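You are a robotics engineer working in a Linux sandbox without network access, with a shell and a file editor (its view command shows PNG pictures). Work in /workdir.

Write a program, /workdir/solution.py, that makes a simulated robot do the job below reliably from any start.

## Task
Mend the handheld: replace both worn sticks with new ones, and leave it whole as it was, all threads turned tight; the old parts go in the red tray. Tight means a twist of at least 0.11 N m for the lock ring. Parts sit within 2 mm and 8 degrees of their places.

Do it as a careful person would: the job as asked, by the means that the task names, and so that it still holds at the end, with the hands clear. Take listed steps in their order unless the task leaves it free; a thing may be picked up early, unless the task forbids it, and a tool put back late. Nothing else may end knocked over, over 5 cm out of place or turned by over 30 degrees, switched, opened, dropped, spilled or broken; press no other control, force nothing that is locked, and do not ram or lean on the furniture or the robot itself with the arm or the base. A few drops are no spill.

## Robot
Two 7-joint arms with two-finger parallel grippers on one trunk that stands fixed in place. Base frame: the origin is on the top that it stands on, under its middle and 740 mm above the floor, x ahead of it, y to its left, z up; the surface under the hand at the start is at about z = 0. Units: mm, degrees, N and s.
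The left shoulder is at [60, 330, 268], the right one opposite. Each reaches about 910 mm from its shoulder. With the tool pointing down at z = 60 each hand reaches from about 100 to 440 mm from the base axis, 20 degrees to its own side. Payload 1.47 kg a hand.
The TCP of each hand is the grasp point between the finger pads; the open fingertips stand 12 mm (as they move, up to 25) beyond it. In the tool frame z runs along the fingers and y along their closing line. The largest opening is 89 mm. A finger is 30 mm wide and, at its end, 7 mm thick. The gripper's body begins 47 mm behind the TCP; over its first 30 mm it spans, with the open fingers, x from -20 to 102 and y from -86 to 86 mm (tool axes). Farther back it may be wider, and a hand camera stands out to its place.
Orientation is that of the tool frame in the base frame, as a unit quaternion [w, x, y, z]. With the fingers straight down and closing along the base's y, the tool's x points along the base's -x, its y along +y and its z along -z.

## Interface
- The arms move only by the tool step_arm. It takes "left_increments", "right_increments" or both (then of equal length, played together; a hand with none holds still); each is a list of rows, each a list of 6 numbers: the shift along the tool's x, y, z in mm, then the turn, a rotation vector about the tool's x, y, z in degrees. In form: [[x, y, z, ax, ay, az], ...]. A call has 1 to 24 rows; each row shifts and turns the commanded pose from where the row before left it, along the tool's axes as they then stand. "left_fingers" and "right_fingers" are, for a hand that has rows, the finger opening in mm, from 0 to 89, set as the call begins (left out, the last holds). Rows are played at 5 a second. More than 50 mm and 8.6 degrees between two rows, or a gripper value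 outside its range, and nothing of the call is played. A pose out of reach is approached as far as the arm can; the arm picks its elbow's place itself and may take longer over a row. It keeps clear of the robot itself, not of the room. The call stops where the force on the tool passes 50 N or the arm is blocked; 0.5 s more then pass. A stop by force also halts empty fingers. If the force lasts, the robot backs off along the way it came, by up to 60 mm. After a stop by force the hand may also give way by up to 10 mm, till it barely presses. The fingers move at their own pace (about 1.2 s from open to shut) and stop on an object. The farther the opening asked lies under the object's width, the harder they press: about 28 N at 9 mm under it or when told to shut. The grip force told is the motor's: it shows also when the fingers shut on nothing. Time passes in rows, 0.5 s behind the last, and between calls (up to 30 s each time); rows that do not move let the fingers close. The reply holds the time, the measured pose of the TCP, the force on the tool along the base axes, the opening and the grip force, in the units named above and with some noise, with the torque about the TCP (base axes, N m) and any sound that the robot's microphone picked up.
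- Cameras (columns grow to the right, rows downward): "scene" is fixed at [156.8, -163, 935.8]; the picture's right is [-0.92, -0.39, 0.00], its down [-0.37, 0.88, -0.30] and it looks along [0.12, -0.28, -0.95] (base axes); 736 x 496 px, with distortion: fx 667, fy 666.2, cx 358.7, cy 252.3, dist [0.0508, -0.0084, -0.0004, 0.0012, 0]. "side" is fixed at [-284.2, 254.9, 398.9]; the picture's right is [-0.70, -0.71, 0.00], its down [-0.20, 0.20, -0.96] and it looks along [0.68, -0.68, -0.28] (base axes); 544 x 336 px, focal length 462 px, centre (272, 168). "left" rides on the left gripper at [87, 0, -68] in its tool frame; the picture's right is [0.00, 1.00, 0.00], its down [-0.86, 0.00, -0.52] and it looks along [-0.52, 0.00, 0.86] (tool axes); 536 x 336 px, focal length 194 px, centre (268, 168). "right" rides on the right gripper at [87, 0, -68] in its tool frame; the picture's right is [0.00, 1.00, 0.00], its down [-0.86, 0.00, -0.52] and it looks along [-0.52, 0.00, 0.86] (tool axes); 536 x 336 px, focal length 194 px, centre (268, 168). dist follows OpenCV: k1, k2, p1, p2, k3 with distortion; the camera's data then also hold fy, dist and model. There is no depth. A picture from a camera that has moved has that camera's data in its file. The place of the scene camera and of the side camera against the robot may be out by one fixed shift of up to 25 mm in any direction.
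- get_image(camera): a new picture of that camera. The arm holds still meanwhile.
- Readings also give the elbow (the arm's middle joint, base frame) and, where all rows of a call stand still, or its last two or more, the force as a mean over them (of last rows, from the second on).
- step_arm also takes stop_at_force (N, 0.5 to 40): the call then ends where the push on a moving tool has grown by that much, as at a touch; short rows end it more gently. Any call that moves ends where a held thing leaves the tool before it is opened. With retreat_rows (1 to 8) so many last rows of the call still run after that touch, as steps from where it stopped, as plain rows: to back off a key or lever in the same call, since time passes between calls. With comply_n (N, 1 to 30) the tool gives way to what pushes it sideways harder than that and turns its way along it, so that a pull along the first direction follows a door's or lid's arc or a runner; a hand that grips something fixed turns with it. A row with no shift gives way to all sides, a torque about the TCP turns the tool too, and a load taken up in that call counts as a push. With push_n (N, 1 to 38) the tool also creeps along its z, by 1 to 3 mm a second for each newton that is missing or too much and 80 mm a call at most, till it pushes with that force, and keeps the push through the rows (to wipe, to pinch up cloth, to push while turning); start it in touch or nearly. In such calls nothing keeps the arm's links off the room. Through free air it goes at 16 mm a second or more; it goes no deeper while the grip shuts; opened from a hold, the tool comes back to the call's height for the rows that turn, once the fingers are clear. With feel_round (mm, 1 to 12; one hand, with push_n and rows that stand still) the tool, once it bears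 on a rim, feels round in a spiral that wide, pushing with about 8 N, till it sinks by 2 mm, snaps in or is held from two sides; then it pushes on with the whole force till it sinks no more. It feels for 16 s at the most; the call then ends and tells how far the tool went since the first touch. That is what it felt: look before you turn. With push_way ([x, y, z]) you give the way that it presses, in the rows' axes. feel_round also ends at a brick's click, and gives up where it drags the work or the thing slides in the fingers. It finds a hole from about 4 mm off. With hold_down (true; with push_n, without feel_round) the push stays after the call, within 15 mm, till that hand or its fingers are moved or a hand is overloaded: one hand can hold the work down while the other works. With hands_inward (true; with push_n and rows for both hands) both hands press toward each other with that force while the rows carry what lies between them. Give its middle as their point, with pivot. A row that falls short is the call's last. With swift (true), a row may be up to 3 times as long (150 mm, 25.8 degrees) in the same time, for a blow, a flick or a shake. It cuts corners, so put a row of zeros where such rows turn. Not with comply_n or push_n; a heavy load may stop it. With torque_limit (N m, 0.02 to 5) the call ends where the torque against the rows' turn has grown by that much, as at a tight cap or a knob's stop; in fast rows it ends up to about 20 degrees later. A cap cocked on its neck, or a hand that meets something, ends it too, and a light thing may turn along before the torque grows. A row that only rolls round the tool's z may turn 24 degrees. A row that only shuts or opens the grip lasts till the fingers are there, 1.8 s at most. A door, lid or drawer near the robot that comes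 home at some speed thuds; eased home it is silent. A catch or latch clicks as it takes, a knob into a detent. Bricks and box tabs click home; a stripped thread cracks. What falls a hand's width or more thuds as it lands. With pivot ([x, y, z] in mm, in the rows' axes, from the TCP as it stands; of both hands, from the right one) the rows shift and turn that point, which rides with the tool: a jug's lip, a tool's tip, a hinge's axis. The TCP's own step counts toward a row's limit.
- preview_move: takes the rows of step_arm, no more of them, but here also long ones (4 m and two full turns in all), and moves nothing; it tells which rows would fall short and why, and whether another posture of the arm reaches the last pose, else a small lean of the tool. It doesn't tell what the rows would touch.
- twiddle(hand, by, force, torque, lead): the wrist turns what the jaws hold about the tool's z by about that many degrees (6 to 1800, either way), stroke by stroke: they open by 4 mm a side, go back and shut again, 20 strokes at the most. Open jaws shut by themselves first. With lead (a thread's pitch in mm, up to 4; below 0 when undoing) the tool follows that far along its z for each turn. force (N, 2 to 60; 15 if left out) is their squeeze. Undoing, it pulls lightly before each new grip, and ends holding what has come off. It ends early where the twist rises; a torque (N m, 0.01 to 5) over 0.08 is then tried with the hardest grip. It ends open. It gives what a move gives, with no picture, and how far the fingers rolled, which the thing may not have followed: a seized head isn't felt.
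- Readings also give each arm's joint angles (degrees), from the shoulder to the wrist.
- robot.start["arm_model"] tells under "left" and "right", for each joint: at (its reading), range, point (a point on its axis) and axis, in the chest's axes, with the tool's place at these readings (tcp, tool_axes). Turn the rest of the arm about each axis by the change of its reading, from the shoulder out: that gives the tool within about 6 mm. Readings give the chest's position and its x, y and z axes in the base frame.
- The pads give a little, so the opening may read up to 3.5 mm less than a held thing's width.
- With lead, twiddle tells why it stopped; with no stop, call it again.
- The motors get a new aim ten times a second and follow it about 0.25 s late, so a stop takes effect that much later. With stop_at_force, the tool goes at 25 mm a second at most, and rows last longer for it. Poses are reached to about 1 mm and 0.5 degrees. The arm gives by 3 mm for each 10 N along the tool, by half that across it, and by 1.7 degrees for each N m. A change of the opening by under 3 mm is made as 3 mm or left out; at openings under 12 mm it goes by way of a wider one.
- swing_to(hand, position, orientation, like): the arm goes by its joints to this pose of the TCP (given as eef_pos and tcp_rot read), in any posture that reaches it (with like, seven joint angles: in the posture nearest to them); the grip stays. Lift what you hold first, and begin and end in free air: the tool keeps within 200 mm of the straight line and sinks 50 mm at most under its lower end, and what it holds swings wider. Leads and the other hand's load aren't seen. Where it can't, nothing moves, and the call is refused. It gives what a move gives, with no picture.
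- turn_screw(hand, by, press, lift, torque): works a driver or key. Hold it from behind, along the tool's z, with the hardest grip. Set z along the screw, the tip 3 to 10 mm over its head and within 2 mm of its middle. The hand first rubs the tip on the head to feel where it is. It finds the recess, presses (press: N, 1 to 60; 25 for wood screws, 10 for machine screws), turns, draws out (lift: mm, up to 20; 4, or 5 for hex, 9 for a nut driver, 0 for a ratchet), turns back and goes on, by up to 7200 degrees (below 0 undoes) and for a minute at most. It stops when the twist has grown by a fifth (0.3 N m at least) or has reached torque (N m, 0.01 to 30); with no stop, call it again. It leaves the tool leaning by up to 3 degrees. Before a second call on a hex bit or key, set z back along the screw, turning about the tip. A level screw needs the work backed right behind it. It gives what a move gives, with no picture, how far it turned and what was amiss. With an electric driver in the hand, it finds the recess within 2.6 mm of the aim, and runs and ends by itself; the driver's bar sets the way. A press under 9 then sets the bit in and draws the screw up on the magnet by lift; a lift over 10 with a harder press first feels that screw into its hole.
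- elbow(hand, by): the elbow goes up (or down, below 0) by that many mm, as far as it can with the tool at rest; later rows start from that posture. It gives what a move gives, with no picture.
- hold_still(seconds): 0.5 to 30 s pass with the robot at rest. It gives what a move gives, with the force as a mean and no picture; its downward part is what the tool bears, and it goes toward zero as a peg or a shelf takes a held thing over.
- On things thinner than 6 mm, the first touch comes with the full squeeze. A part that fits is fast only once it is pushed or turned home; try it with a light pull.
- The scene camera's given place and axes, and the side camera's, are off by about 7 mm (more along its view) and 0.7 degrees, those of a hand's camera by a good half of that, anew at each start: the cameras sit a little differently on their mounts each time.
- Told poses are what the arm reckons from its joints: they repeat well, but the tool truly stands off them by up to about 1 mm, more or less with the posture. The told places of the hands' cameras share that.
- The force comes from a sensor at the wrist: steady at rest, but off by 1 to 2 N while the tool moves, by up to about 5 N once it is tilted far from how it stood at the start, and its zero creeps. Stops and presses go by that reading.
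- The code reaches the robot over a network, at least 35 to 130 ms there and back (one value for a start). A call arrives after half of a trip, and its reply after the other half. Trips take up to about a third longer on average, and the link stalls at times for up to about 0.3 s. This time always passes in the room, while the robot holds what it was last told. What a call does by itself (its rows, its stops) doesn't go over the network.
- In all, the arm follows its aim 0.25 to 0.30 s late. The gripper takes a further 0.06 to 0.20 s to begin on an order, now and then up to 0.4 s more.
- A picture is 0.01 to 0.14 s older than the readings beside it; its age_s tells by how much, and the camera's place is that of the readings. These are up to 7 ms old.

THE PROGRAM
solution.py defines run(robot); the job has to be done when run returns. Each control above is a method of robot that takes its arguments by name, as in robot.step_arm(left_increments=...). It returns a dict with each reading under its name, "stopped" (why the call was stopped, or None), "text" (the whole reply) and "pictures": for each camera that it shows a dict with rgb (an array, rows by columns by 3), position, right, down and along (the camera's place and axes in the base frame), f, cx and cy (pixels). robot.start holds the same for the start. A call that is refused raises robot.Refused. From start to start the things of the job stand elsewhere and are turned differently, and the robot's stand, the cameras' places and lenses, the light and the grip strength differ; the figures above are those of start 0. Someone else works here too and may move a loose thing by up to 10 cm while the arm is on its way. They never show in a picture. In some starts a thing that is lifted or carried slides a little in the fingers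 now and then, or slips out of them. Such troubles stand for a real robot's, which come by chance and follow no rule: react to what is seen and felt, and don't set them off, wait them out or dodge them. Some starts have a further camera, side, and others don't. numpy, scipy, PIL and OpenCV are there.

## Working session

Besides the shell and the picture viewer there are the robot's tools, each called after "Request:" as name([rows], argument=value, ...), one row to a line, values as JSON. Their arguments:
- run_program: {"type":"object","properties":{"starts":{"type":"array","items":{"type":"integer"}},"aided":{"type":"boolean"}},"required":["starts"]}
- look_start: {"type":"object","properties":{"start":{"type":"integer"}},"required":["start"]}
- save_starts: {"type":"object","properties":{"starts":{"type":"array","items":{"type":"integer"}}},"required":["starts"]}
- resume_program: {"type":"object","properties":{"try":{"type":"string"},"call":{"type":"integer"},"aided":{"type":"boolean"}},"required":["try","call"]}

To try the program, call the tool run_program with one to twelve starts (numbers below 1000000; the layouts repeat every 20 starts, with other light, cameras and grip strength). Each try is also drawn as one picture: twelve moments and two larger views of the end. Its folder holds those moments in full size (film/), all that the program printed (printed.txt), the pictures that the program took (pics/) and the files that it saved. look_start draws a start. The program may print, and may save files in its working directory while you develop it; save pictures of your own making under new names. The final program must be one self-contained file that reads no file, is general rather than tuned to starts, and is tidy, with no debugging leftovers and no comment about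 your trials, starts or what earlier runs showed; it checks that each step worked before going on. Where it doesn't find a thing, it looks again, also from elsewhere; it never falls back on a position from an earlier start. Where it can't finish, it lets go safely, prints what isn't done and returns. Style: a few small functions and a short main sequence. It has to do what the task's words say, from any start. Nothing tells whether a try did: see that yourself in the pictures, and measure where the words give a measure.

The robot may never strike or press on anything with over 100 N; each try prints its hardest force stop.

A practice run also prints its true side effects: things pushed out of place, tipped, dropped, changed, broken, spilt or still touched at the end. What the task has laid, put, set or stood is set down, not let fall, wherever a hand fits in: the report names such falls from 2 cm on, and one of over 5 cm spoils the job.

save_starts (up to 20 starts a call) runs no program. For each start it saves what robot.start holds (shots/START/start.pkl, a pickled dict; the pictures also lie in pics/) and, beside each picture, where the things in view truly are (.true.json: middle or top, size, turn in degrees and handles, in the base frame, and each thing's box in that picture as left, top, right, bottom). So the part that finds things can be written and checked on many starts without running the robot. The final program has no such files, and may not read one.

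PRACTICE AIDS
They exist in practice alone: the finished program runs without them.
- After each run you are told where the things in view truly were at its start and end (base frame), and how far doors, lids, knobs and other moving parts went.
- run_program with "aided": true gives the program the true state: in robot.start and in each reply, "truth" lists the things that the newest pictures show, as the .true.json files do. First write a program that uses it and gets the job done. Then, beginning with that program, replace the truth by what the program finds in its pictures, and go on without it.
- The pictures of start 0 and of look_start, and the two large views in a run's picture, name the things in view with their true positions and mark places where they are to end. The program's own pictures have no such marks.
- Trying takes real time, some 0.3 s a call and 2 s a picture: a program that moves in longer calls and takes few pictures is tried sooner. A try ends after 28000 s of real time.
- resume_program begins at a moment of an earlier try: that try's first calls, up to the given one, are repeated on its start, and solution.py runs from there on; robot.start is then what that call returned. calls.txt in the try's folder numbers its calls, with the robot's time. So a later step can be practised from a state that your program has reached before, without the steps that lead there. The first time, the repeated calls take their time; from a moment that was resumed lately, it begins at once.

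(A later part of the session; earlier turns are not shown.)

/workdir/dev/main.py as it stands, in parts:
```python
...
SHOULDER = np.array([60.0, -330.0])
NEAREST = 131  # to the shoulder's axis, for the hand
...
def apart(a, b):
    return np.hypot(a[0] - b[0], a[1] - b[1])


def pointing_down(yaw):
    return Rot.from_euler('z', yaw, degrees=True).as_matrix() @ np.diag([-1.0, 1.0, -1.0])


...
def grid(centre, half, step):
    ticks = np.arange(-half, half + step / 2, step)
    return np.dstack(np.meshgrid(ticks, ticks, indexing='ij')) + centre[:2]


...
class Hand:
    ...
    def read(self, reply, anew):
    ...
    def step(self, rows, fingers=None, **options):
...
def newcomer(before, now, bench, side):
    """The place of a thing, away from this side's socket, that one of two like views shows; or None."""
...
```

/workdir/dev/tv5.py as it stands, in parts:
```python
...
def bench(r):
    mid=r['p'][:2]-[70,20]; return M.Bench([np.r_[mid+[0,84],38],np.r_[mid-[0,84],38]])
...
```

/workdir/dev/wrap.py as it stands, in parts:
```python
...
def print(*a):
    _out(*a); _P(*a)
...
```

```bash
cd /workdir; wc -l dev/main.py; sed -n 1,400p dev/main.py
```

```text
741 dev/main.py
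"""Replaces both sticks of the handheld, working with the right hand and the camera on it.

Lengths are in mm and angles in degrees. A part's place is the middle of its top face.
"""
from collections import namedtuple
from itertools import chain, combinations

import cv2
import numpy as np
from scipy.optimize import least_squares
from scipy.spatial.transform import Rotation as Rot

SHOULDER = np.array([60.0, -330.0])
NEAREST = 131  # to the shoulder's axis, for the hand
WORK_POSTURE = np.array([110.0, 35.0, -122.0, 138.0, -148.0, -68.0, -30.0])
HAND_BALLS = np.array([[0, 0, -140, 55], [0, 60, -55, 35], [0, -60, -55, 35],
                       [87, 0, -68, 30], [0, 25, 5, 25], [0, -25, 5, 25]], float)
LOOKOUTS = ((70, 20, -175), (20, 110, -110), (20, -60, -90), (50, 0, 0))  # x, y from the work, yaw
HOVER, LOWEST = 85, 22
STILL = [[0] * 6] * 3

SOCKET_GAP = 168
COLLAR_TOP, RING_TIGHT, RING_PARKED = 32, 38, 11  # heights of top faces
CAP_SEATED, CAP_IN_TRAY, CAP_ON_HANDHELD, LYING = 50.5, 40.5, 65, 22
CAP_OFFSET = np.array([-0.5, 1.3])  # from the stick's axis, with its flat toward +x
PITCH = 1.5
RING_LOOSE, RING_GRIP = 52, 30  # openings between strokes and during them
TIGHT = 0.22  # N m, twice what is asked


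class Setback(Exception):
    """A step did not work out."""


# ---------------------------------------------------------------- geometry

def direction(vector):
    return np.degrees(np.arctan2(vector[1], vector[0]))


def turned(vector, angle):
    return Rot.from_euler('z', angle, degrees=True).apply([*vector, 0])[:2]


def apart(a, b):
    return np.hypot(a[0] - b[0], a[1] - b[1])


def pointing_down(yaw):
    return Rot.from_euler('z', yaw, degrees=True).as_matrix() @ np.diag([-1.0, 1.0, -1.0])


def outward(xy):
    """The yaw that puts the camera on the far side of the hand, where the arm has most room."""
    return direction(xy[:2] - SHOULDER) - 180


def grid(centre, half, step):
    ticks = np.arange(-half, half + step / 2, step)
    return np.dstack(np.meshgrid(ticks, ticks, indexing='ij')) + centre[:2]


# ---------------------------------------------------------------- seeing

def lightness(rgb):
    return np.log(np.maximum(rgb @ np.float32([0.3, 0.3, 0.4]), 0) + 15)


def blueness(rgb):
    return (rgb[..., 2] - rgb[..., 0]) / 50


def red(rgb):
    return rgb[..., 0] > 1.9 * rgb[..., 1] + 10


def green(rgb):
    return (rgb[..., 1] > 1.15 * rgb[..., 0] + 5) & (rgb[..., 1] > rgb[..., 2])


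# edges: (radius, sign of the shade's step outward); least: lowest score that counts as seen;
# widths: what the grip may read when it holds the part; depth: height of the TCP over the top
# face when gripped; carry: its height when carrying
Kind = namedtuple('Kind', 'name shade edges least opening widths depth carry')
RING = Kind('lock ring', lightness, ((21.7, -1), (11.3, 1)), 0.42, 56, (38, 48), 16.5, 86)
STICK = Kind('new stick', blueness, ((9.2, -1),), 0.6, 36, (13, 23), 14.5, 100)
WORN = Kind('worn stick', None, None, None, 56, (8, 45), 8, 96)
COLLAR = Kind('socket', lightness, ((18.7, -1), (14.8, 1)), 0.36, 56, None, None, None)


class View:
    """A picture of the hand's camera; mount holds the shift and turn of its true seat."""

    def __init__(self, picture, mount):
        self.rgb, self.mount = picture['rgb'].astype(np.float32), mount
        self.told_place = np.array(picture['position'], float)
        self.told_axes = np.array([picture['right'], picture['down'], picture['along']], float)
        self.focal, self.middle = picture['f'], np.array([picture['cx'], picture['cy']]) - 0.5

    @property
    def eye(self):
        return self.told_place + self.mount[:3] @ self.told_axes

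    def pixel(self, points):
        axes = Rot.from_rotvec(self.mount[3:], degrees=True).as_matrix() @ self.told_axes
        local = (points - self.eye) @ axes.T
        return self.middle + self.focal * local[..., :2] / np.maximum(local[..., 2:], 1)

    def sample(self, xy, z):
        """The colours seen at a 2-D array of points on the level z."""
        where = self.pixel(np.dstack([xy, np.full(xy.shape[:2], z)])).astype(np.float32)
        return cv2.remap(self.rgb, where, None, cv2.INTER_CUBIC)


def circles(view, kind, centre, reach):
    """Scores and places of the likeliest parts of a kind on centre's level, best first."""
    xy = grid(centre, reach + 26, 1)
    slope = np.dstack(np.gradient(cv2.GaussianBlur(kind.shade(view.sample(xy, centre[2])), (0, 0), 0.7)))
    slope /= np.linalg.norm(slope, axis=-1, keepdims=True) + 0.04
    around = grid(np.zeros(2), 24, 1)
    far = np.linalg.norm(around, axis=-1, keepdims=True) + 1e-6
    bands = [(np.exp(-(far - radius) ** 2), sign) for radius, sign in kind.edges]
    kernel = np.mean([sign * band / band.sum() for band, sign in bands], 0) * around / far
    score = sum(cv2.filter2D(slope[..., i], -1, kernel[..., i]) for i in (0, 1))[26:-26, 26:-26]
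    peaks = (score > kind.least) & (score == cv2.dilate(score, np.ones((21, 21))))
    found = [(value, np.r_[place, centre[2]]) for value, place in zip(score[peaks], xy[26:-26, 26:-26][peaks])]
    return sorted(found, key=lambda hit: -hit[0])


def fit_edges(view, kind, place):
    """Moves a part's place until its round edges fit the picture."""
    angles = np.linspace(0, 2 * np.pi, 72, endpoint=False)
    rays, along = np.c_[np.cos(angles), np.sin(angles)], np.arange(-2, 2.01, 0.2)
    fit = np.r_[place[:2], [radius for radius, _ in kind.edges]]
    for _ in range(3):
        rows, offsets, weights = [], [], []
        for i, (_, sign) in enumerate(kind.edges):
            profile = kind.shade(view.sample(fit[:2] + rays[:, None] * (fit[2 + i] + along)[:, None], place[2]))
            rise = np.maximum(sign * np.gradient(profile, 0.2, axis=1), 0) ** 3 * np.exp(-(along / 1.6) ** 2) + 1e-9
            rows.append(np.c_[rays, np.tile(np.eye(len(kind.edges))[i], (len(rays), 1))])
            offsets.append(rise @ along / rise.sum(1))
            weights.append(np.minimum(np.cbrt(rise.max(1)) / 0.15, 1))
        rows, offsets, weights = map(np.concatenate, (rows, offsets, weights))
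        fit += least_squares(lambda x: weights * (rows @ x - offsets), 0 * fit, loss='soft_l1', f_scale=0.2).x
    return np.r_[fit[:2], place[2]]


def spot(view, kind, guess, reach):
    """The place of a part near a guess, at its level or a little off it; or None."""
    for rise in (0, 7, -7):
        if found := circles(view, kind, guess + [0, 0, rise], reach):
            return fit_edges(view, kind, found[0][1])


Tray = namedtuple('Tray', 'middle angle whole bare view')


def see_tray(view, colour, around):
    """The largest patch of a tray's colour, with the direction of its long side; or None."""
    xy = grid(around, 260, 1)
    mask = cv2.morphologyEx(colour(view.sample(xy, 14)).astype(np.uint8), cv2.MORPH_OPEN, np.ones((3, 3)))
    outlines = cv2.findContours(mask.T.copy(), cv2.RETR_EXTERNAL, cv2.CHAIN_APPROX_SIMPLE)[0]
    outline = max(outlines, key=cv2.contourArea, default=None)
    if outline is None or cv2.contourArea(outline) < 1500:
        return None
    middle, size, angle = cv2.minAreaRect(outline)
    whole = 108 < max(size) < 132 and 64 < min(size) < 90
    return Tray(xy[0, 0] + middle, angle + 90 * (size[0] < size[1]), whole, int(mask.sum()), view)


# ---------------------------------------------------------------- the hand

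class Hand:
    """One gripper, moved in the base frame with its fingers pointing down."""

    def __init__(self, robot, side):
        self.robot, self.side = robot, side
        self.mount, self.lean = np.zeros(6), 0
        self.load = self.source = self.lost_at = None
        self.read(robot.start, anew=True)

    def read(self, reply, anew):
        self.place = np.array(reply[self.side + '_eef_pos'], float)
        self.joints = np.array(reply[self.side + '_joint angles'])
        self.width, self.stopped = reply[self.side + '_grip_width'], reply['stopped']
        self.force, self.twist = reply[self.side + '_ft_force'][2], reply[self.side + '_ft_torque'][2]
        if anew or self.stopped:
            self.aim = self.place
            self.axes = Rot.from_quat(np.roll(reply[self.side + '_tcp_rot'], -1)).as_matrix()

    @property
    def yaw(self):
        return (direction(-self.axes[:, 0]) - 60) % 360 - 300

    def holds(self, kind):
        return kind.widths[0] < self.width < kind.widths[1]

    def step(self, rows, fingers=None, **options):
        rows = np.array(rows, float)
        rows[:, :3] = np.diff(rows[:, :3].cumsum(0).round(1), axis=0, prepend=0)  # shifts count in tenths
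        if fingers is not None:
            options[self.side + '_fingers'] = fingers
        reply = self.robot.step_arm(**{self.side + '_increments': rows.tolist()}, **options)
        for row in rows:
            self.aim = self.aim + self.axes @ row[:3]
            self.axes = self.axes @ Rot.from_rotvec(row[3:], degrees=True).as_matrix()
        short = 'out of reach' in reply['text']
        self.read(reply, anew=short or 'push_n' in options)
        if self.load and (not self.holds(self.load) or 'left the tool' in (self.stopped or '')):
            lost, self.load, self.lost_at = self.load, None, self.place
            raise Setback(f'the {lost.name} is not in the fingers')
        if short or self.stopped and 'asked' not in self.stopped:
            raise Setback(self.stopped or 'a pose is out of reach')

    def go(self, xy, z, yaw=None, pace=30, **options):
        """Moves straight, but round the shoulder; self.lean tips the camera's side up."""
        goal, yaw = np.r_[xy[:2], z], self.yaw if yaw is None else yaw
        tilts = Rot.from_matrix(pointing_down(self.yaw).T @ self.axes).as_rotvec(degrees=True), [0, self.lean, 0]
        turn = np.hypot(yaw - self.yaw, np.linalg.norm(tilts[0] - tilts[1]))
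        count = int(np.ceil(max(np.linalg.norm(goal - self.aim) / pace, turn / 8, 1)))
        points = np.linspace(self.aim, goal, count + 1)
        spokes = points[:, :2] - SHOULDER
        radii = np.linalg.norm(spokes, axis=1, keepdims=True)
        points[:, :2] = SHOULDER + spokes * np.maximum(min(NEAREST + 15, *radii[[0, -1]]) / radii, 1)
        frames = [pointing_down(angle) @ Rot.from_rotvec(tilt, degrees=True).as_matrix()
                  for angle, tilt in zip(np.linspace(self.yaw, yaw, count + 1), np.linspace(*tilts, count + 1))]
        rows = [[*(a.T @ (q - p)), *Rot.from_matrix(a.T @ b).as_rotvec(degrees=True)]
                for p, q, a, b in zip(points, points[1:], frames, frames[1:])]
        for first in range(0, count, 24):
            self.step(rows[first:first + 24], **options)
            if self.stopped:
                break

    def lift(self, z, **options):
        self.go(self.aim, z, **options)

    def touch(self, xy, z):
        """Goes gently down toward z and tells the height at which it stopped."""
        self.go(xy, z, pace=2.5, stop_at_force=2.5)
        return self.place[2]

    def roll(self, angle, pace, sink=0, **options):
        count = max(int(np.ceil(abs(angle) / pace)), 1)
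        self.step(STILL[:1] + [[0, 0, sink / count, 0, 0, angle / count]] * count, **options)

    def release(self):
        self.load = None
        self.step(STILL[:1], min(self.width + 18, RING.opening))

    def grasp(self, kind):
        self.load, self.source = kind, (self.aim, self.yaw)
        self.step(STILL[:1], kind.widths[0] - 8)

    def look(self):
        return View(self.robot.get_image(camera=self.side)['pictures'][self.side], self.mount)


# ---------------------------------------------------------------- getting the arms into place

def forward(start, angles):
    """Joint points, TCP and tool axes of the right arm for each row of joint angles."""
    model, points = start['arm_model']['right'], []
    turn, shift = np.tile(np.eye(3), (len(angles), 1, 1)), np.tile(start['chest position'], (len(angles), 1))
    for i, (point, axis) in enumerate(zip(np.array(model['point']), np.array(model['axis']))):
        points.append(turn @ point + shift)
        turn = turn @ Rot.from_rotvec(np.outer(angles[:, i] - model['at'][i], axis), degrees=True).as_matrix()
        shift = points[-1] - turn @ point
    return np.stack(points, 1), turn @ model['tcp'] + shift, turn @ np.array(model['tool_axes']).T


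def off_segment(points, a, b):
    share = np.clip(((points - a) * (b - a)).sum(-1) / ((b - a) ** 2).sum(-1), 0, 1)
    return np.linalg.norm(points - a - share[..., None] * (b - a), axis=-1)


def over_boards(x, z):
    """How far a point is above the boards that lean at the back of the bench."""
    return np.maximum(z - 290, 0.92 * (340 - x) + 0.39 * z)


def clearances(start, angles):
    """Gaps from balls along the arm to the walls, the bench, the boards and the robot itself."""
    joints, tcp, axes = forward(start, angles)
    shoulder, elbow, wrist = joints[:, 1:2], joints[:, 3:4], joints[:, 4:5]
    hand = tcp[:, None] + HAND_BALLS[:, :3] @ axes.transpose(0, 2, 1)
    balls = np.concatenate([elbow, (elbow + wrist) / 2, wrist, hand], 1)
    radii = np.r_[135, 110, 100, HAND_BALLS[:, 3]]
    x, y, z = balls.transpose(2, 0, 1)
    mast = off_segment(balls, np.array([20.0, 0, 0]), np.array([-120.0, 0, 900])) - 15
    room = np.stack([y + 495, 120 - y, 645 - x, z - 90, over_boards(x, z), mast], 1) - radii
    own = np.min([off_segment(hand, shoulder, joints[:, 2:3]), off_segment(hand, shoulder, shoulder * [1, 1, 0]),
                  np.linalg.norm(hand - shoulder, axis=-1) - 20], 0)
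    return np.hstack([room.reshape(len(angles), -1), own - 70 - radii[3:]])


def plan_postures(start, angles, random):
    """Postures that lead from these joint angles to the work posture, clear of the room."""
    low, high = np.array(start['arm_model']['right']['range']).T
    least = np.minimum(clearances(start, angles[None])[0] - 3, 15)

    def cost(postures):
        path = np.concatenate([np.linspace(a, b, 12) for a, b in zip(postures, postures[1:])])
        lack = np.maximum(least - clearances(start, path), 0).max(1)
        return lack.sum() + 10 * lack.max() + 0.02 * np.linalg.norm(np.diff(postures, axis=0), axis=1).sum()

    def improved(best):
        lowest = cost(best)
        for _ in range(1500):
            trial = best.copy()
            change = random.normal(0, random.choice([4, 15, 40]), (3, 7)) * (random.random((3, 7)) < 0.3)
            trial[1:-1] = np.clip(trial[1:-1] + change, low + 10, high - 10)
            if (value := cost(trial)) < lowest:
                best, lowest = trial, value
        return best

    return min((improved(np.linspace(angles, WORK_POSTURE, 5)) for _ in range(4)), key=cost)[1:]


def unfold(robot, hand):
    """Moves the left hand aside and brings the right arm to a posture that reaches all the work."""
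    left = Hand(robot, 'left')
    left.go(left.aim - [30, 0, 0], 350)
    left.go([330, 300], 350)
    hand.release()
    random = np.random.default_rng(0)
    for _ in range(5):
        if over_boards(*hand.aim[::2]) < 45:
            hand.lift(345)
        postures = plan_postures(robot.start, hand.joints, random)
        try:
            for posture, _, tcp, axes in zip(postures, *forward(robot.start, postures)):
                reply = robot.swing_to(hand='right', position=tcp.tolist(), like=posture.tolist(),
                                       orientation=np.roll(Rot.from_matrix(axes).as_quat(), 1).tolist())
                hand.read(reply, anew=True)
                if hand.stopped:
                    break
        except robot.Refused:
            continue
        if np.abs(hand.joints - WORK_POSTURE).max() < 45:
            return hand.lift(hand.aim[2])
    raise Setback('the right arm did not reach its work posture')


# ---------------------------------------------------------------- finding things

class Bench:
    """The sockets, the direction of their keys, and where each lock ring was seen last."""

    def __init__(self, rings):
        self.rings = sorted(rings, key=lambda ring: -ring[1])
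        self.sockets = [ring[:2] for ring in self.rings]
        self.middle = np.mean(self.sockets, 0)
        self.key = direction(self.sockets[0] - self.sockets[1]) - 90
        self.tray_before = {}

    def covers(self, xy, margin=0):
        """Whether points lie on the handheld or within a margin of it."""
        ahead, left = ((xy - self.middle) @ turned(axis, self.key) for axis in np.eye(2))
        return (np.abs(ahead + 12) < 45 + margin) & (np.abs(left) < 113 + margin)

    def cap(self, side):
        return np.r_[self.sockets[side] + turned(CAP_OFFSET, self.key), CAP_SEATED]


def lookouts(hand, middle):
    """Pictures of the whole work from above, from one side after another."""
    hand.lift(max(hand.aim[2], 120))
    for x, y, yaw in LOOKOUTS[::-1] if hand.yaw > -30 else LOOKOUTS:
        hand.go(middle + [x, y], 200, yaw, fingers=RING.opening)
        yield hand.look()


def locate(hand, kind, guess):
    """Hovers over a part and crosses the sight lines of two pictures; None if it isn't there."""
    place, across, sums = guess, np.zeros((3, 3)), np.zeros(3)
    for yaw in sorted(outward(guess) + np.array([-45, 45]), key=lambda yaw: abs(yaw - hand.yaw)):
        hand.go(place, max(HOVER, guess[2] + 35), yaw, fingers=kind.opening)
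        view = hand.look()
        place = spot(view, kind, place, 15)
        if place is None:
            return None
        line = (place - view.eye) / np.linalg.norm(place - view.eye)
        across += np.eye(3) - np.outer(line, line)
        sums += view.eye - line * (line @ view.eye)
    return np.linalg.solve(across, sums)


def sightings(view, bench, kind, levels):
    """Likely places of parts of a kind on and around the handheld, best first."""
    hits = [hit for z in levels for hit in circles(view, kind, np.r_[bench.middle, z], 240)]
    places = [place for _, place in sorted(hits, key=lambda hit: -hit[0])]
    return [p for p in places if -130 < p[0] - bench.middle[0] < 180 and -465 < p[1] < bench.middle[1] + 225
            and apart(p, SHOULDER) > NEAREST]


def calibrate(hand, view, rings):
    """Works out the camera's true seat from pictures of one ring, and with it both rings' places."""
    seen = [(view, i, view.pixel(fit_edges(view, RING, ring))) for i, ring in enumerate(rings)]
    rings = np.array(rings)
```

```bash
cd /workdir; sed -n 400,800p dev/main.py; cat dev/wrap.py
```

```text
    def misfit(values):
        hand.mount[:], rings[:, :2] = values[:6], values[6:].reshape(2, 2)
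        errors = [view.pixel(rings[i]) - pixel for view, i, pixel in seen]
        return np.r_[np.concatenate(errors) / 0.5, hand.mount / [3, 3, 7, 0.5, 0.5, 0.5]]

    for yaw, z, shift in ((60, 140, 0), (45, HOVER, 0), (0, HOVER, 50), (-45, HOVER, 0), (0, HOVER, 0)):
        hand.go(rings[0, :2] + [shift / 2, -shift], z, outward(rings[0]) + yaw)
        view = hand.look()
        place = spot(view, RING, rings[0], 25)
        if place is not None:
            seen.append((view, 0, view.pixel(place)))
            misfit(least_squares(misfit, np.r_[hand.mount, rings[:, :2].ravel()], loss='soft_l1').x)
    return rings if len(seen) >= 6 else None


def survey(hand):
    """Finds the handheld by its two lock rings."""
    middle = hand.aim[:2] - LOOKOUTS[-1][:2]
    for view in lookouts(hand, middle):
        found = [place for _, place in circles(view, RING, np.r_[middle, RING_TIGHT], 240)]
        pairs = [pair for pair in combinations(found, 2) if abs(apart(*pair) - SOCKET_GAP) < 15]
        rings = calibrate(hand, view, sorted(pairs[0], key=lambda ring: -ring[1])) if pairs else None
        if rings is not None:
            return Bench(rings)
    raise Setback('the handheld was not found')


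def find_ring(hand, bench, side):
    """Looks where the ring was, then all round."""
    views = lookouts(hand, bench.middle)
    others = (place for view in views for place in sightings(view, bench, RING, (RING_PARKED, 25, RING_TIGHT, 55))[:4])
    for guess in chain([bench.rings[side]], others):
        if apart(guess, bench.rings[1 - side]) > 25 and (ring := locate(hand, RING, guess)) is not None:
            bench.rings[side] = ring
            return ring
    raise Setback('a lock ring was not found')


def find_tray(hand, bench, colour):
    for view in lookouts(hand, bench.middle):
        tray = see_tray(view, colour, bench.middle + [100, 0])
        if tray and tray.whole:
            return tray
    raise Setback(f'the {colour.__name__} tray was not found')


def find_new_stick(hand, bench):
    """The place of a standing new stick, and the direction of its flat, which faces along the tray's width."""
    for view in lookouts(hand, bench.middle):
        tray = see_tray(view, green, bench.middle + [100, 0])
        flat = bench.key + ((tray.angle - bench.key) % 180 - 90 if tray else 0)
        for guess in sightings(view, bench, STICK, (CAP_IN_TRAY, CAP_ON_HANDHELD)):
            level = CAP_ON_HANDHELD if bench.covers(guess[:2]) else CAP_IN_TRAY
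            if guess[2] == level and min(apart(guess, socket) for socket in bench.sockets) > 20:
                cap = locate(hand, STICK, guess)
                if cap is not None and abs(cap[2] - level) < 8:
                    return cap, flat
    raise Setback('no standing new stick was found')


def newcomer(before, now, bench, side):
    """The place of a thing, away from this side's socket, that one of two like views shows; or None."""
    xy = grid(bench.middle + [80, 0], 220, 2)
    tops = np.where(bench.covers(xy), CAP_SEATED, LYING)
    old, new = (np.log(cv2.blur(np.abs(view.sample(xy, tops - 10)), (2, 2)) + 15) for view in (before, now))
    changed = np.abs(new - old - np.median(new - old, (0, 1))).max(-1) > 0.25
    changed &= np.linalg.norm(xy - bench.sockets[side], axis=-1) > 25
    share = cv2.GaussianBlur(changed.astype(np.float32), (0, 0), 6)
    return np.dstack([xy, tops]).reshape(-1, 3)[share.argmax()] if share.max() > 0.25 else None


def parking_spot(hand, bench, side):
    """A free place on the bench beside the handheld's left end."""
    hand.go(bench.sockets[0] + [30, 40], RING.carry, outward(bench.sockets[0]) + 50)
    wish = bench.middle + turned([-22, 174], bench.key)
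    xy = grid(wish, 200, 2)
    rgb = hand.look().sample(xy, 8)
    ahead, left = np.moveaxis((xy - bench.middle) @ np.c_[turned([1, 0], bench.key), turned([0, 1], bench.key)], -1, 0)
    taken = cv2.medianBlur((red(rgb) | green(rgb) | (blueness(rgb) > 0.5)).astype(np.uint8), 3) > 0
    taken |= bench.covers(xy, 18)
    taken |= np.linalg.norm(xy - bench.rings[1 - side][:2], axis=-1) < 22
    room = 2 * cv2.distanceTransform((~taken).astype(np.uint8), cv2.DIST_L2, 5)
    worth = np.minimum(room, 44) - 0.08 * np.linalg.norm(xy - wish, axis=-1)
    worth[(left > 188) | (left < 140) | (ahead > 120) | (ahead < -70) | (np.linalg.norm(xy, axis=-1) < 165)] = 0
    return xy.reshape(-1, 2)[worth.argmax()]


def place_in_tray(hand, tray):
    """Looks at the red tray from close by and picks its emptier end."""
    middle = tray.middle
    for swivel in (30, 0, 45, -20):
        hand.go(middle - [40, 0], WORN.carry, outward(middle) + swivel)
        view = hand.look()
        tray = see_tray(view, red, middle)
        middle = tray.middle if tray else middle
        if tray and tray.whole:
            ends = [middle + turned([shift, 0], tray.angle) for shift in (-25, 25)]
            return max(ends, key=lambda end: red(view.sample(grid(end, 14, 1), 6)).mean())
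    raise Setback('the red tray is not where it was')


# ---------------------------------------------------------------- handling parts

def ring_yaws(xy, other):
    """Yaws for gripping a ring on the bench; those that put a finger on the other ring come last."""
    def crowded(yaw):
        ahead, aside = np.abs(turned(other[:2] - xy[:2], -yaw))
        return np.hypot(max(ahead - 15, 0), max(aside - 37, 0)) < 27
    return sorted(outward(xy) + np.array([0, -25, 25, -50, 50, -75, 90]), key=crowded)


def reach_round(hand, kind, place, yaws):
    """Lowers the open fingers round a part, at the first yaw at which nothing is in their way."""
    z, above = place[2] + kind.depth, max(HOVER, place[2] + 35)
    for yaw in yaws:
        hand.go(place, above, yaw, fingers=kind.opening)
        hand.lift(z + 18)
        if hand.touch(place, z) < z + 3:
            return
        hand.lift(above)
    raise Setback(f'the fingers do not fit round the {kind.name}')


def pick(hand, kind, place, yaws):
    reach_round(hand, kind, place, yaws)
    hand.grasp(kind)
    hand.lift(max(kind.carry, hand.aim[2] + 20), pace=10)


def set_down(hand, xy, z):
    """Lowers the held part until it rests, with the TCP near z, and lets go."""
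    hand.lift(z + 20)
    if hand.touch(xy, LOWEST) > z + 9 and hand.touch(xy, LOWEST) > z + 9:
        raise Setback(f'something is in the way of the {hand.load.name}')
    hand.release()
    hand.lift(HOVER)


def feel_in(hand, xy, rim, spacing):
    """Tries xy, then places round it, until the held part sinks past the TCP height rim."""
    offsets = [turned([lap * spacing, 0], angle) for lap in (1, 2) for angle in np.arange(0, 360, 60 / lap)]
    z = rim + 2
    for offset in [np.zeros(2)] + offsets:
        hand.go(xy + offset, z + 5)
        z = hand.touch(xy + offset, rim - 22)
        if z < rim - 5:
            return
    raise Setback(f'the {hand.load.name} does not go in')


def let_go(hand):
    """Puts back whatever is held and lifts the hand clear."""
    if hand.load:
        kind, (place, yaw) = hand.load, hand.source
        if apart(hand.aim, place) > 3:
            hand.lift(kind.carry)
            hand.go(place, kind.carry, yaw)
        hand.touch(place, min(place[2], hand.aim[2]) - 3)
    if hand.width < RING_LOOSE:
        hand.release()
    hand.lift(max(HOVER, hand.aim[2]))


def comes_free(hand, idle, cap):
    """Draws the held ring up a little, centring it under the cap; if the handheld hangs on it, puts it back."""
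    start = hand.aim
    hand.go(cap, start[2] + 5)
    hand.step(STILL)
    if hand.force > idle - 1.4:
        return True
    hand.go(start, start[2])
    return False


def unscrew(hand, ring, cap):
    """Turns a ring off its thread, stroke by stroke, and lifts it over the stick's cap."""
    first, loose = outward(ring) - 45, ring[2] > RING_TIGHT + 1.7
    reach_round(hand, RING, np.r_[ring[:2], RING_TIGHT], [first + 60 * loose])
    hand.step(STILL)
    idle = hand.force
    if loose:  # at the thread's very start it jams, unless it is turned in first
        hand.roll(60, 9, fingers=RING_GRIP, torque_limit=0.1)
    for stroke in range(8 * loose, 18):  # the short first stroke makes the thread end within a stroke
        hand.roll(-90 if stroke else -30, 15, -PITCH / 4, fingers=RING_GRIP)
        if stroke >= 8:
            hand.grasp(RING)
            if comes_free(hand, idle, cap):
                return hand.lift(RING.carry, pace=6)
            hand.load = None
        hand.roll(hand.yaw - first, 22.5, hand.place[2] - RING_TIGHT - RING.depth, fingers=RING_LOOSE)
    raise Setback('a lock ring does not come off')


def screw_on(hand, socket):
    """Turns a ring that rests on its thread until the twist is reached; tells how far it went."""
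    first, total, snug = outward(socket) + 45, 0, False
    for stroke in range(14):
        hand.step(STILL[:1], RING_LOOSE)
        hand.go(socket, RING_TIGHT + 18)
        hand.roll(-30 * round((first - hand.yaw) / 30), 22.5)
        before = hand.yaw
        if snug:
            hand.step(STILL[:1], RING_GRIP)
            while hand.twist < TIGHT and before - hand.yaw < 60:
                hand.step([[0, 0, 0, 0, 0, 1.5]] + STILL)
            if hand.twist >= TIGHT:
                return total + before - hand.yaw
        else:
            push = {'push_n': 2} if stroke == 0 else {}
            hand.roll(90, 15 if 0 < stroke < 6 else 9, PITCH / 4, fingers=RING_GRIP, torque_limit=0.1, **push)
        snug = hand.stopped or hand.twist > 0.07
        total += before - hand.yaw
    raise Setback('a lock ring does not get tight')


def wiggle(hand, swivel):
    """Presses lightly on the held stick while it circles and swivels, so that its key drops in."""
    phase = np.linspace(0, 2 * np.pi, 23)
    radius = 1.5 * np.sin(phase / 2)
    path = np.c_[radius * np.cos(3 * phase), radius * np.sin(3 * phase), np.zeros((23, 3)), swivel * np.sin(phase)]
    hand.step(np.r_[np.diff(path, axis=0), STILL[:2]], push_n=3)


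# ---------------------------------------------------------------- the steps of the job

def take_off_ring(hand, bench, side):
    """Ends with the ring lying flat on the bench, whether it was on its thread or has fallen."""
    for _ in range(3):
        ring = find_ring(hand, bench, side)
        if ring[2] < RING_PARKED + 2.5:
            return ring
        if apart(ring, bench.sockets[side]) < 6 and ring[2] < RING_TIGHT + 9:
            if ring[2] < RING_TIGHT + 1.7:
                bench.sockets[side] = ring[:2]
            unscrew(hand, ring, bench.cap(side))
        else:
            pick(hand, RING, ring, ring_yaws(ring, bench.rings[1 - side]))
        xy = parking_spot(hand, bench, side)
        hand.go(xy, RING.carry, ring_yaws(xy, bench.rings[1 - side])[0])
        bench.rings[side] = np.r_[xy, RING_PARKED]
        set_down(hand, xy, RING_PARKED + RING.depth + 2)
    raise Setback('a lock ring does not lie flat')


def find_socket(hand, bench, side):
    collar = locate(hand, COLLAR, np.r_[bench.sockets[side], COLLAR_TOP])
    if collar is None or abs(collar[2] - COLLAR_TOP) > 4:
        raise Setback('the open socket was not seen')
    bench.sockets[side] = collar[:2]
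    return collar[:2]


def bin_worn_stick(hand, bench, side):
    """Ends when the worn stick covers a part of the red tray, whether it was in its socket or has fallen."""
    for _ in range(3):
        tray = find_tray(hand, bench, red)
        before = bench.tray_before.setdefault(side, tray)
        if tray.bare < before.bare - 450:
            return
        place = newcomer(before.view, tray.view, bench, side)
        if place is None:
            find_socket(hand, bench, side)
            place = bench.cap(side)
        pick(hand, WORN, place, outward(place) + np.array([45, -45, 0, -90, 22, -22, 67, -67]))
        xy = place_in_tray(hand, tray)
        hand.go(xy, WORN.carry)
        set_down(hand, xy, CAP_IN_TRAY + WORN.depth)
    raise Setback('the worn stick is not seen in the red tray')


def fit_new_stick(hand, bench, side):
    socket = find_socket(hand, bench, side)
    seat, yaw = bench.cap(side), outward(socket) + 35
    if spot(hand.look(), STICK, seat, 10) is None:
        cap, flat = find_new_stick(hand, bench)
        pick(hand, STICK, cap, [yaw + flat - bench.key])
        hand.go(seat, STICK.carry, yaw)
        feel_in(hand, seat[:2], 82.5, 1.2)
        hand.release()
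        hand.lift(HOVER)
    for attempt in range(9):
        cap = locate(hand, STICK, seat)
        if cap is None:
            break
        if cap[2] < CAP_SEATED + 2.3 and apart(cap, seat) < 3:
            return
        reach_round(hand, STICK, np.r_[seat[:2], cap[2]], [yaw])
        hand.grasp(STICK)
        if attempt < 3:
            wiggle(hand, 5 * 2 ** attempt)
        else:  # its flat may face anywhere after a fall
            hand.roll(75, 4, push_n=3, torque_limit=0.06)
        hand.release()
        hand.lift(HOVER)
    raise Setback('a new stick is not seated')


def fit_ring(hand, bench, side):
    socket = find_socket(hand, bench, side) if bench.rings[side][2] < 20 else bench.sockets[side]
    ring = take_off_ring(hand, bench, side)
    pick(hand, RING, np.r_[ring[:2], RING_PARKED], ring_yaws(ring, bench.rings[1 - side]))
    hand.go(socket, RING.carry, outward(socket) + 45)
    bench.rings[side] = np.r_[socket, RING_TIGHT]
    feel_in(hand, socket + turned(CAP_OFFSET, bench.key) / 3, 72, 1.5)
    hand.load = None
    total = screw_on(hand, socket)
    hand.release()
    hand.lift(HOVER)
    if total < 540 or find_ring(hand, bench, side)[2] > RING_TIGHT + 2:
        raise Setback('a lock ring went tight before it was down')


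def persist(step, hand, bench, side):
    """Does a step, beginning it afresh after a setback."""
    for attempt in range(5):
        try:
            if attempt:
                let_go(hand)
            return step(hand, bench, side)
        except Setback as setback:
            print(f'{step.__name__}: {setback}')
    raise Setback(f'{step.__name__} failed')


def run(robot):
    hand = Hand(robot, 'right')
    steps = [(step, side) for step in (take_off_ring, bin_worn_stick, fit_new_stick, fit_ring) for side in (0, 1)]
    try:
        unfold(robot, hand)
        bench = survey(hand)
        while steps:
            persist(steps[0][0], hand, bench, steps[0][1])
            steps.pop(0)
        print('Both sticks are replaced and both lock rings are tight.')
    except (Setback, robot.Refused) as trouble:
        print(f'Stopped: {trouble}. Not done:', ', '.join(f'{step.__name__} ({("left", "right")[side]})' for step, side in steps))
    try:
        let_go(hand)
        hand.lift(max(hand.aim[2], 160))
    except (Setback, robot.Refused) as trouble:
        print(f'The hand could not be lifted clear: {trouble}')


# ======================= DEV ONLY
import pickle, functools
np.set_printoptions(precision=1, suppress=True, linewidth=250)
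_P = print
def _out(*a):
    with open('log.txt', 'a') as f: _P(*a, file=f)
def print(*a):
    _out(*a); _P(*a)
_S = dict(n=0, hand=None, fn=[], r={})
_read, _look = Hand.read, Hand.look
def _rd(self, reply, anew):
    _read(self, reply, anew)
    if self.side == 'right': _S['hand'], _S['r'] = self, reply
    if _S['fn'] and _S['fn'][-1] == 'screw_on' and self.width < 48: _S.setdefault('tw', []).append(f"{self.yaw:.0f}:{self.twist}{'S' if self.stopped else ''}")
    elif _S.get('tw') and 'screw_on' not in _S['fn']: _out('twists', ' '.join(_S.pop('tw')))
    snd = [l for l in reply['text'].split('\n') if 'sound' in l.lower() or 'reach' in l]
    if snd or (self.stopped and 'asked' not in self.stopped): _log(f'!! {self.stopped} {snd}')
Hand.read = _rd
def _lk(self):
    r = self.robot.get_image(camera='right'); _S['n'] += 1; _S['r'] = dict(r, t=_S['r']['t'])
    pickle.dump(dict(pic=r['pictures']['right'], p=self.place, R=self.axes, w=self.width, truth=r.get('truth'), mount=self.mount.copy()), open(f"{_S['n']:03d}_{_S['fn'][-1] if _S['fn'] else 'x'}.pkl", 'wb'))
    return View(r['pictures']['right'], self.mount)
Hand.look = _lk
def _near(p):
    out = []
    for x in _S['r'].get('truth') or []:
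        if 'centre' in x and x['name'] in ('lock ring', 'new stick', 'worn stick') and apart(x['centre'], p) < 25:
            out.append(f"{x['name'][:4]}{np.array(x['centre']) - [p[0], p[1], 0]}y{x['yaw']:.0f}t{x['tilt']}")
    return ' '.join(out)
def _log(msg, p=None):
    h = _S['hand']
    _out(f"{_S['r'].get('t'):6.1f} #{_S['n']:03d} {'.' * len(_S['fn'])}{msg} | p={h.place} yaw={h.yaw:.0f} w={h.width} fz={h.force} tq={h.twist} | {_near(h.place if p is None else p)}")
def _traced(f, name):
    @functools.wraps(f)
    def g(*a, **k):
        _S['fn'].append(name)
        try: r = f(*a, **k)
        except Exception as e:
            _S['fn'].pop(); _log(f'{name} RAISED {e!r}'); raise
        _S['fn'].pop()
        kind = next((x.name[:4] for x in a if isinstance(x, Kind)), '')
        _log(f"{name} {kind} -> {r[:4] if isinstance(r, Tray) else r if not isinstance(r, Bench) else (r.sockets, r.key, a[0].mount)}", r if name == 'locate' and r is not None else None)
        return r
    return g
for _n in 'newcomer unfold survey locate find_tray find_new_stick parking_spot place_in_tray pick set_down let_go comes_free unscrew screw_on wiggle take_off_ring bin_worn_stick fit_new_stick fit_ring'.split():
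    globals()[_n] = _traced(globals()[_n], _n)
Hand.touch = _traced(Hand.touch, 'touch')
_run = run
def run(robot):
    try: _run(robot)
    except Exception:
        import traceback; print('CRASH', traceback.format_exc())
```

```bash
cd /workdir; cp dev/main.py dev/main_v4.py; python3 - <<'EOF'
s = open('dev/main.py').read()
def rep(a, b):
    global s
    assert s.count(a) == 1, (s.count(a), a)
    s = s.replace(a, b)
rep("self.mount, self.lean = np.zeros(6), 0\n", "self.mount = np.zeros(6)\n")
rep('''        """Moves straight, but round the shoulder; self.lean tips the camera's side up."""
''', '''        """Moves straight, but round the shoulder, and takes out any tilt on the way."""
''')
rep('''        tilts = Rot.from_matrix(pointing_down(self.yaw).T @ self.axes).as_rotvec(degrees=True), [0, self.lean, 0]
        turn = np.hypot(yaw - self.yaw, np.linalg.norm(tilts[0] - tilts[1]))
''', '''        tilt = Rot.from_matrix(pointing_down(self.yaw).T @ self.axes).as_rotvec(degrees=True)
        turn = np.hypot(yaw - self.yaw, np.linalg.norm(tilt))
''')
rep('''        frames = [pointing_down(angle) @ Rot.from_rotvec(tilt, degrees=True).as_matrix()
                  for angle, tilt in zip(np.linspace(self.yaw, yaw, count + 1), np.linspace(*tilts, count + 1))]
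''', '''        frames = [pointing_down(angle) @ Rot.from_rotvec(rest, degrees=True).as_matrix()
                  for angle, rest in zip(np.linspace(self.yaw, yaw, count + 1), np.linspace(tilt, 0, count + 1))]
''')
rep('''def newcomer(before, now, bench, side):
    """The place of a thing, away from this side's socket, that one of two like views shows; or None."""
    xy = grid(bench.middle + [80, 0], 220, 2)
''', '''def newcomer(before, now, bench, side, near):
    """The place of a thing near a point, out of its socket, that only one of two like views shows; or None."""
    xy = grid(near, 100, 2)
''')
rep('''    changed &= np.linalg.norm(xy - bench.sockets[side], axis=-1) > 25
''', '''    changed &= (apart(xy, bench.sockets[side]) > 25) & bench.in_reach(xy)
''')
rep('''def apart(a, b):
    return np.hypot(a[0] - b[0], a[1] - b[1])
''', '''def apart(a, b):
    """The level distance between points."""
    return np.linalg.norm(np.asarray(a)[..., :2] - np.asarray(b)[..., :2], axis=-1)
''')
rep('''    def cap(self, side):
''', '''    def in_reach(self, xy):
        """Whether points lie on the part of the bench where the hand can work."""
        x, y = np.moveaxis(xy[..., :2] - self.middle, -1, 0)
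        return (-130 < x) & (x < 180) & (y < 225) & (xy[..., 1] > -465) & (apart(xy, SHOULDER) > NEAREST)

    def cap(self, side):
''')
rep('''    places = [place for _, place in sorted(hits, key=lambda hit: -hit[0])]
    return [p for p in places if -130 < p[0] - bench.middle[0] < 180 and -465 < p[1] < bench.middle[1] + 225
            and apart(p, SHOULDER) > NEAREST]
''', '''    return [place for _, place in sorted(hits, key=lambda hit: -hit[0]) if bench.in_reach(place)]
''')
rep('''        place = newcomer(before.view, tray.view, bench, side)
''', '''        place = None if hand.lost_at is None else newcomer(before.view, tray.view, bench, side, hand.lost_at)
''')
rep('''    taken |= np.linalg.norm(xy - bench.rings[1 - side][:2], axis=-1) < 22
''', '''    taken |= apart(xy, bench.rings[1 - side]) < 22
''')
rep('''    worth = np.minimum(room, 44) - 0.08 * np.linalg.norm(xy - wish, axis=-1)
    worth[(left > 188) | (left < 140) | (ahead > 120) | (ahead < -70) | (np.linalg.norm(xy, axis=-1) < 165)] = 0
''', '''    worth = np.minimum(room, 44) - 0.08 * apart(xy, wish)
    worth[(left > 188) | (left < 140) | (ahead > 120) | (ahead < -70) | (apart(xy, [0, 0]) < 165)] = 0
''')
rep('''        print(f'Stopped: {trouble}. Not done:', ', '.join(f'{step.__name__} ({("left", "right")[side]})' for step, side in steps))
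''', '''        undone = ', '.join(f'{step.__name__} ({SIDES[side]})' for step, side in steps)
        print(f'Stopped: {trouble}. Not done: {undone}.')
''')
rep('''SOCKET_GAP = 168
''', '''SIDES = 'left', 'right'
SOCKET_GAP = 168
''')
open('dev/main.py', 'w').write(s)
EOF
awk 'length > 115 {print FILENAME": "FNR": "length}' dev/main.py; python3 -m pyflakes dev/main.py 2>&1 | head; ls runs | tail -40; grep -l "newcomer.*\[" runs/04*/log.txt
```

```text
dev/main.py: 141: 116
dev/main.py: 436: 119
dev/main.py: 483: 119
python3.13: No module named pyflakes
035_start258
035_start259
035_start262
038_start1071
038_start1091
038_start1171
038_start251
038_start93
039_start1011
039_start1013
039_start1051
039_start1053
039_start1151
039_start1171
039_start1191
039_start131
039_start171
039_start173
039_start251
039_start31
040_start300
040_start301
040_start302
040_start303
040_start304
040_start305
040_start306
040_start307
040_start308
040_start309
041_start306
042_start310
042_start311
042_start312
042_start314
042_start315
042_start316
042_start317
042_start318
043_start311
runs/040_start300/log.txt
runs/040_start301/log.txt
runs/040_start302/log.txt
runs/040_start303/log.txt
runs/040_start304/log.txt
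runs/040_start305/log.txt
runs/040_start306/log.txt
runs/040_start307/log.txt
runs/040_start308/log.txt
runs/040_start309/log.txt
runs/042_start310/log.txt
runs/042_start311/log.txt
runs/042_start312/log.txt
runs/042_start314/log.txt
runs/042_start315/log.txt
runs/042_start316/log.txt
runs/042_start317/log.txt
runs/042_start318/log.txt
```

```bash
cd /workdir; cat dev/main.py dev/wrap.py > solution.py; python3 -c "import ast;ast.parse(open('solution.py').read())"; grep -h "newcomer" runs/04[02]*/log.txt | grep -v None | cut -c1-170; grep -h "survey" runs/04[02]*/log.txt | cut -c1-140
```

```text
 187.3 #020 .newcomer  -> [ 326.9 -291.9   22. ] | p=[ 310.6 -285.5  200.1] yaw=-175 w=55.9 fz=-0.8 tq=-0.01 | worn[16.4 -2.5 12. ]y-90t94
 192.1 #020 .newcomer  -> [ 336.3 -244.9   22. ] | p=[ 311.7 -184.2  200.5] yaw=-175 w=56.0 fz=0.1 tq=0.01 | 
 214.3 #021 .newcomer  -> [ 334.3 -240.9   22. ] | p=[ 312.9 -184.2  199.8] yaw=-175 w=56.0 fz=0.0 tq=0.0 | 
 246.7 #023 .newcomer  -> [ 332.3 -292.9   22. ] | p=[ 312.  -185.3  200. ] yaw=-175 w=55.6 fz=0.0 tq=0.0 | 
 258.9 #024 .newcomer  -> [ 338.3 -312.9   22. ] | p=[ 311.6 -185.2  200. ] yaw=-175 w=56.0 fz=-0.3 tq=-0.01 | 
 188.1 #020 .newcomer  -> [ 330.4 -190.7   22. ] | p=[ 312.9 -184.5  200.4] yaw=-175 w=56.2 fz=-0.1 tq=0.0 | worn[11.1 -1.5 11. ]y-163t97
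 209.7 #021 .newcomer  -> [ 330.4 -188.7   22. ] | p=[ 312.4 -184.4  200.5] yaw=-175 w=56.2 fz=-0.3 tq=-0.01 | worn[11.6 -1.6 11. ]y-163t97
 231.4 #022 .newcomer  -> [ 330.4 -188.7   22. ] | p=[ 312.4 -185.4  200.6] yaw=-175 w=56.2 fz=0.0 tq=0.0 | worn[11.6 -0.6 11. ]y-163t97
 253.1 #023 .newcomer  -> [ 330.4 -190.7   22. ] | p=[ 312.3 -184.2  200.5] yaw=-175 w=56.2 fz=-0.2 tq=0.01 | worn[11.7 -1.8 11. ]y-163t97
 195.1 #020 .newcomer  -> [ 260.  -197.1   50.5] | p=[ 311.2 -184.7  200.3] yaw=-175 w=56.2 fz=0.0 tq=0.01 | 
 194.6 #020 .newcomer  -> [ 315.6 -231.2   50.5] | p=[ 360.5 -234.8  200.5] yaw=-175 w=55.9 fz=0.3 tq=0.0 | 
 198.1 #020 .newcomer  -> [ 102.3 -361.5   22. ] | p=[ 312.6 -185.1  200.2] yaw=-175 w=56.1 fz=0.0 tq=0.0 | 
 204.0 #021 .newcomer  -> [ 102.3 -361.5   22. ] | p=[ 312.2 -184.5  199.6] yaw=-175 w=56.1 fz=0.2 tq=0.01 | 
 209.8 #022 .newcomer  -> [ 102.3 -361.5   22. ] | p=[ 312.9 -185.4  199.8] yaw=-175 w=56.1 fz=0.1 tq=0.01 | 
 215.6 #023 .newcomer  -> [ 102.3 -361.5   22. ] | p=[ 313.  -184.3  198.9] yaw=-175 w=56.1 fz=0.3 tq=0.0 | 
 216.5 #023 .newcomer  -> [ 182.  -241.4   22. ] | p=[ 312.6 -185.2  199.8] yaw=-175 w=56.1 fz=-0.5 tq=-0.01 | 
  27.1 #006 survey  -> ([array([ 242.8, -221.6]), array([ 243. , -390.1])], np.float64(0.08180631274893813), array([-2.1,  2.6, -5.6, -0.2, 
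  28.0 #006 survey  -> ([array([ 242. , -120.6]), array([ 242.7, -289.2])], np.float64(0.21824981528500587), array([ 0.8,  3.3, -6.3,  0.2, 
  28.2 #006 survey  -> ([array([ 242.4, -120.3]), array([ 242.5, -289.2])], np.float64(0.04062867532533687), array([ 0.3,  2.8, 16.5,  0. , 
  28.5 #006 survey  -> ([array([ 291.9, -221.3]), array([ 291.7, -389.9])], np.float64(-0.0744677512511771), array([-1.4, -0.2, -2.4, -0.3, 
  27.8 #006 survey  -> ([array([ 241.7, -121.3]), array([ 242.4, -289. ])], np.float64(0.2173277601034158), array([-0.9, -2.3,  4. , -0. ,  
  28.4 #006 survey  -> ([array([ 291.2, -170.8]), array([ 290.9, -338.7])], np.float64(-0.08369551674043407), array([-1.1,  1.7, -8.6,  0.2,
  28.7 #006 survey  -> ([array([ 292. , -120.9]), array([ 292.2, -289.3])], np.float64(0.053222913430730046), array([-0.6,  0.7, -5.1, -0. ,
  30.2 #006 survey  -> ([array([ 291.9, -220.9]), array([ 291.7, -389.1])], np.float64(-0.0654809319009928), array([-2.6, -0.7, -1.4,  0. , 
  27.4 #006 survey  -> ([array([ 291.2, -120.8]), array([ 291.3, -288.4])], np.float64(0.010955717009906607), array([-1.9, -0.3, -0.5,  0.2,
  29.7 #006 survey  -> ([array([ 292.1, -171.1]), array([ 291. , -339.3])], np.float64(-0.36022589467833654), array([-0.6,  4. ,  2.8,  0.3,
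  29.4 #006 survey  -> ([array([ 242.6, -221.2]), array([ 242.9, -389.2])], np.float64(0.11276266794035905), array([ 5. , -4.1,  4.8, -0.1, 
  29.9 #006 survey  -> ([array([ 192.5, -221.9]), array([ 193.1, -389.9])], np.float64(0.189640717164977), array([ 0. , -0. , -2.5,  0.1,  0
  33.1 #006 survey  -> ([array([ 242. , -121.7]), array([ 242.5, -289.4])], np.float64(0.16623481977242704), array([ 2.2,  2.9,  4.7,  0.2, 
  28.9 #006 survey  -> ([array([ 241.8, -121.5]), array([ 242.8, -288.9])], np.float64(0.35688079653164095), array([-2.8,  0.5, -2. ,  0.2, 
  29.7 #006 survey  -> ([array([ 241.8, -121.4]), array([ 242.3, -289.4])], np.float64(0.1736827308593547), array([ 0.4, -0.2, -6.4, -0.2, -
  28.5 #006 survey  -> ([array([ 291.5, -171.1]), array([ 290.7, -339.5])], np.float64(-0.29922088392811474), array([-3.3, -0.5,  3.2,  0.1,
  33.7 #006 survey  -> ([array([ 242.5, -120.6]), array([ 243.1, -289.2])], np.float64(0.22265352706115493), array([-0.2,  0.7, -0.7,  0.2, 
  27.8 #006 survey  -> ([array([ 242. , -170.8]), array([ 242.6, -339.7])], np.float64(0.1839912249042044), array([ 5.6, -0.8, 10.4, -0. , -
```

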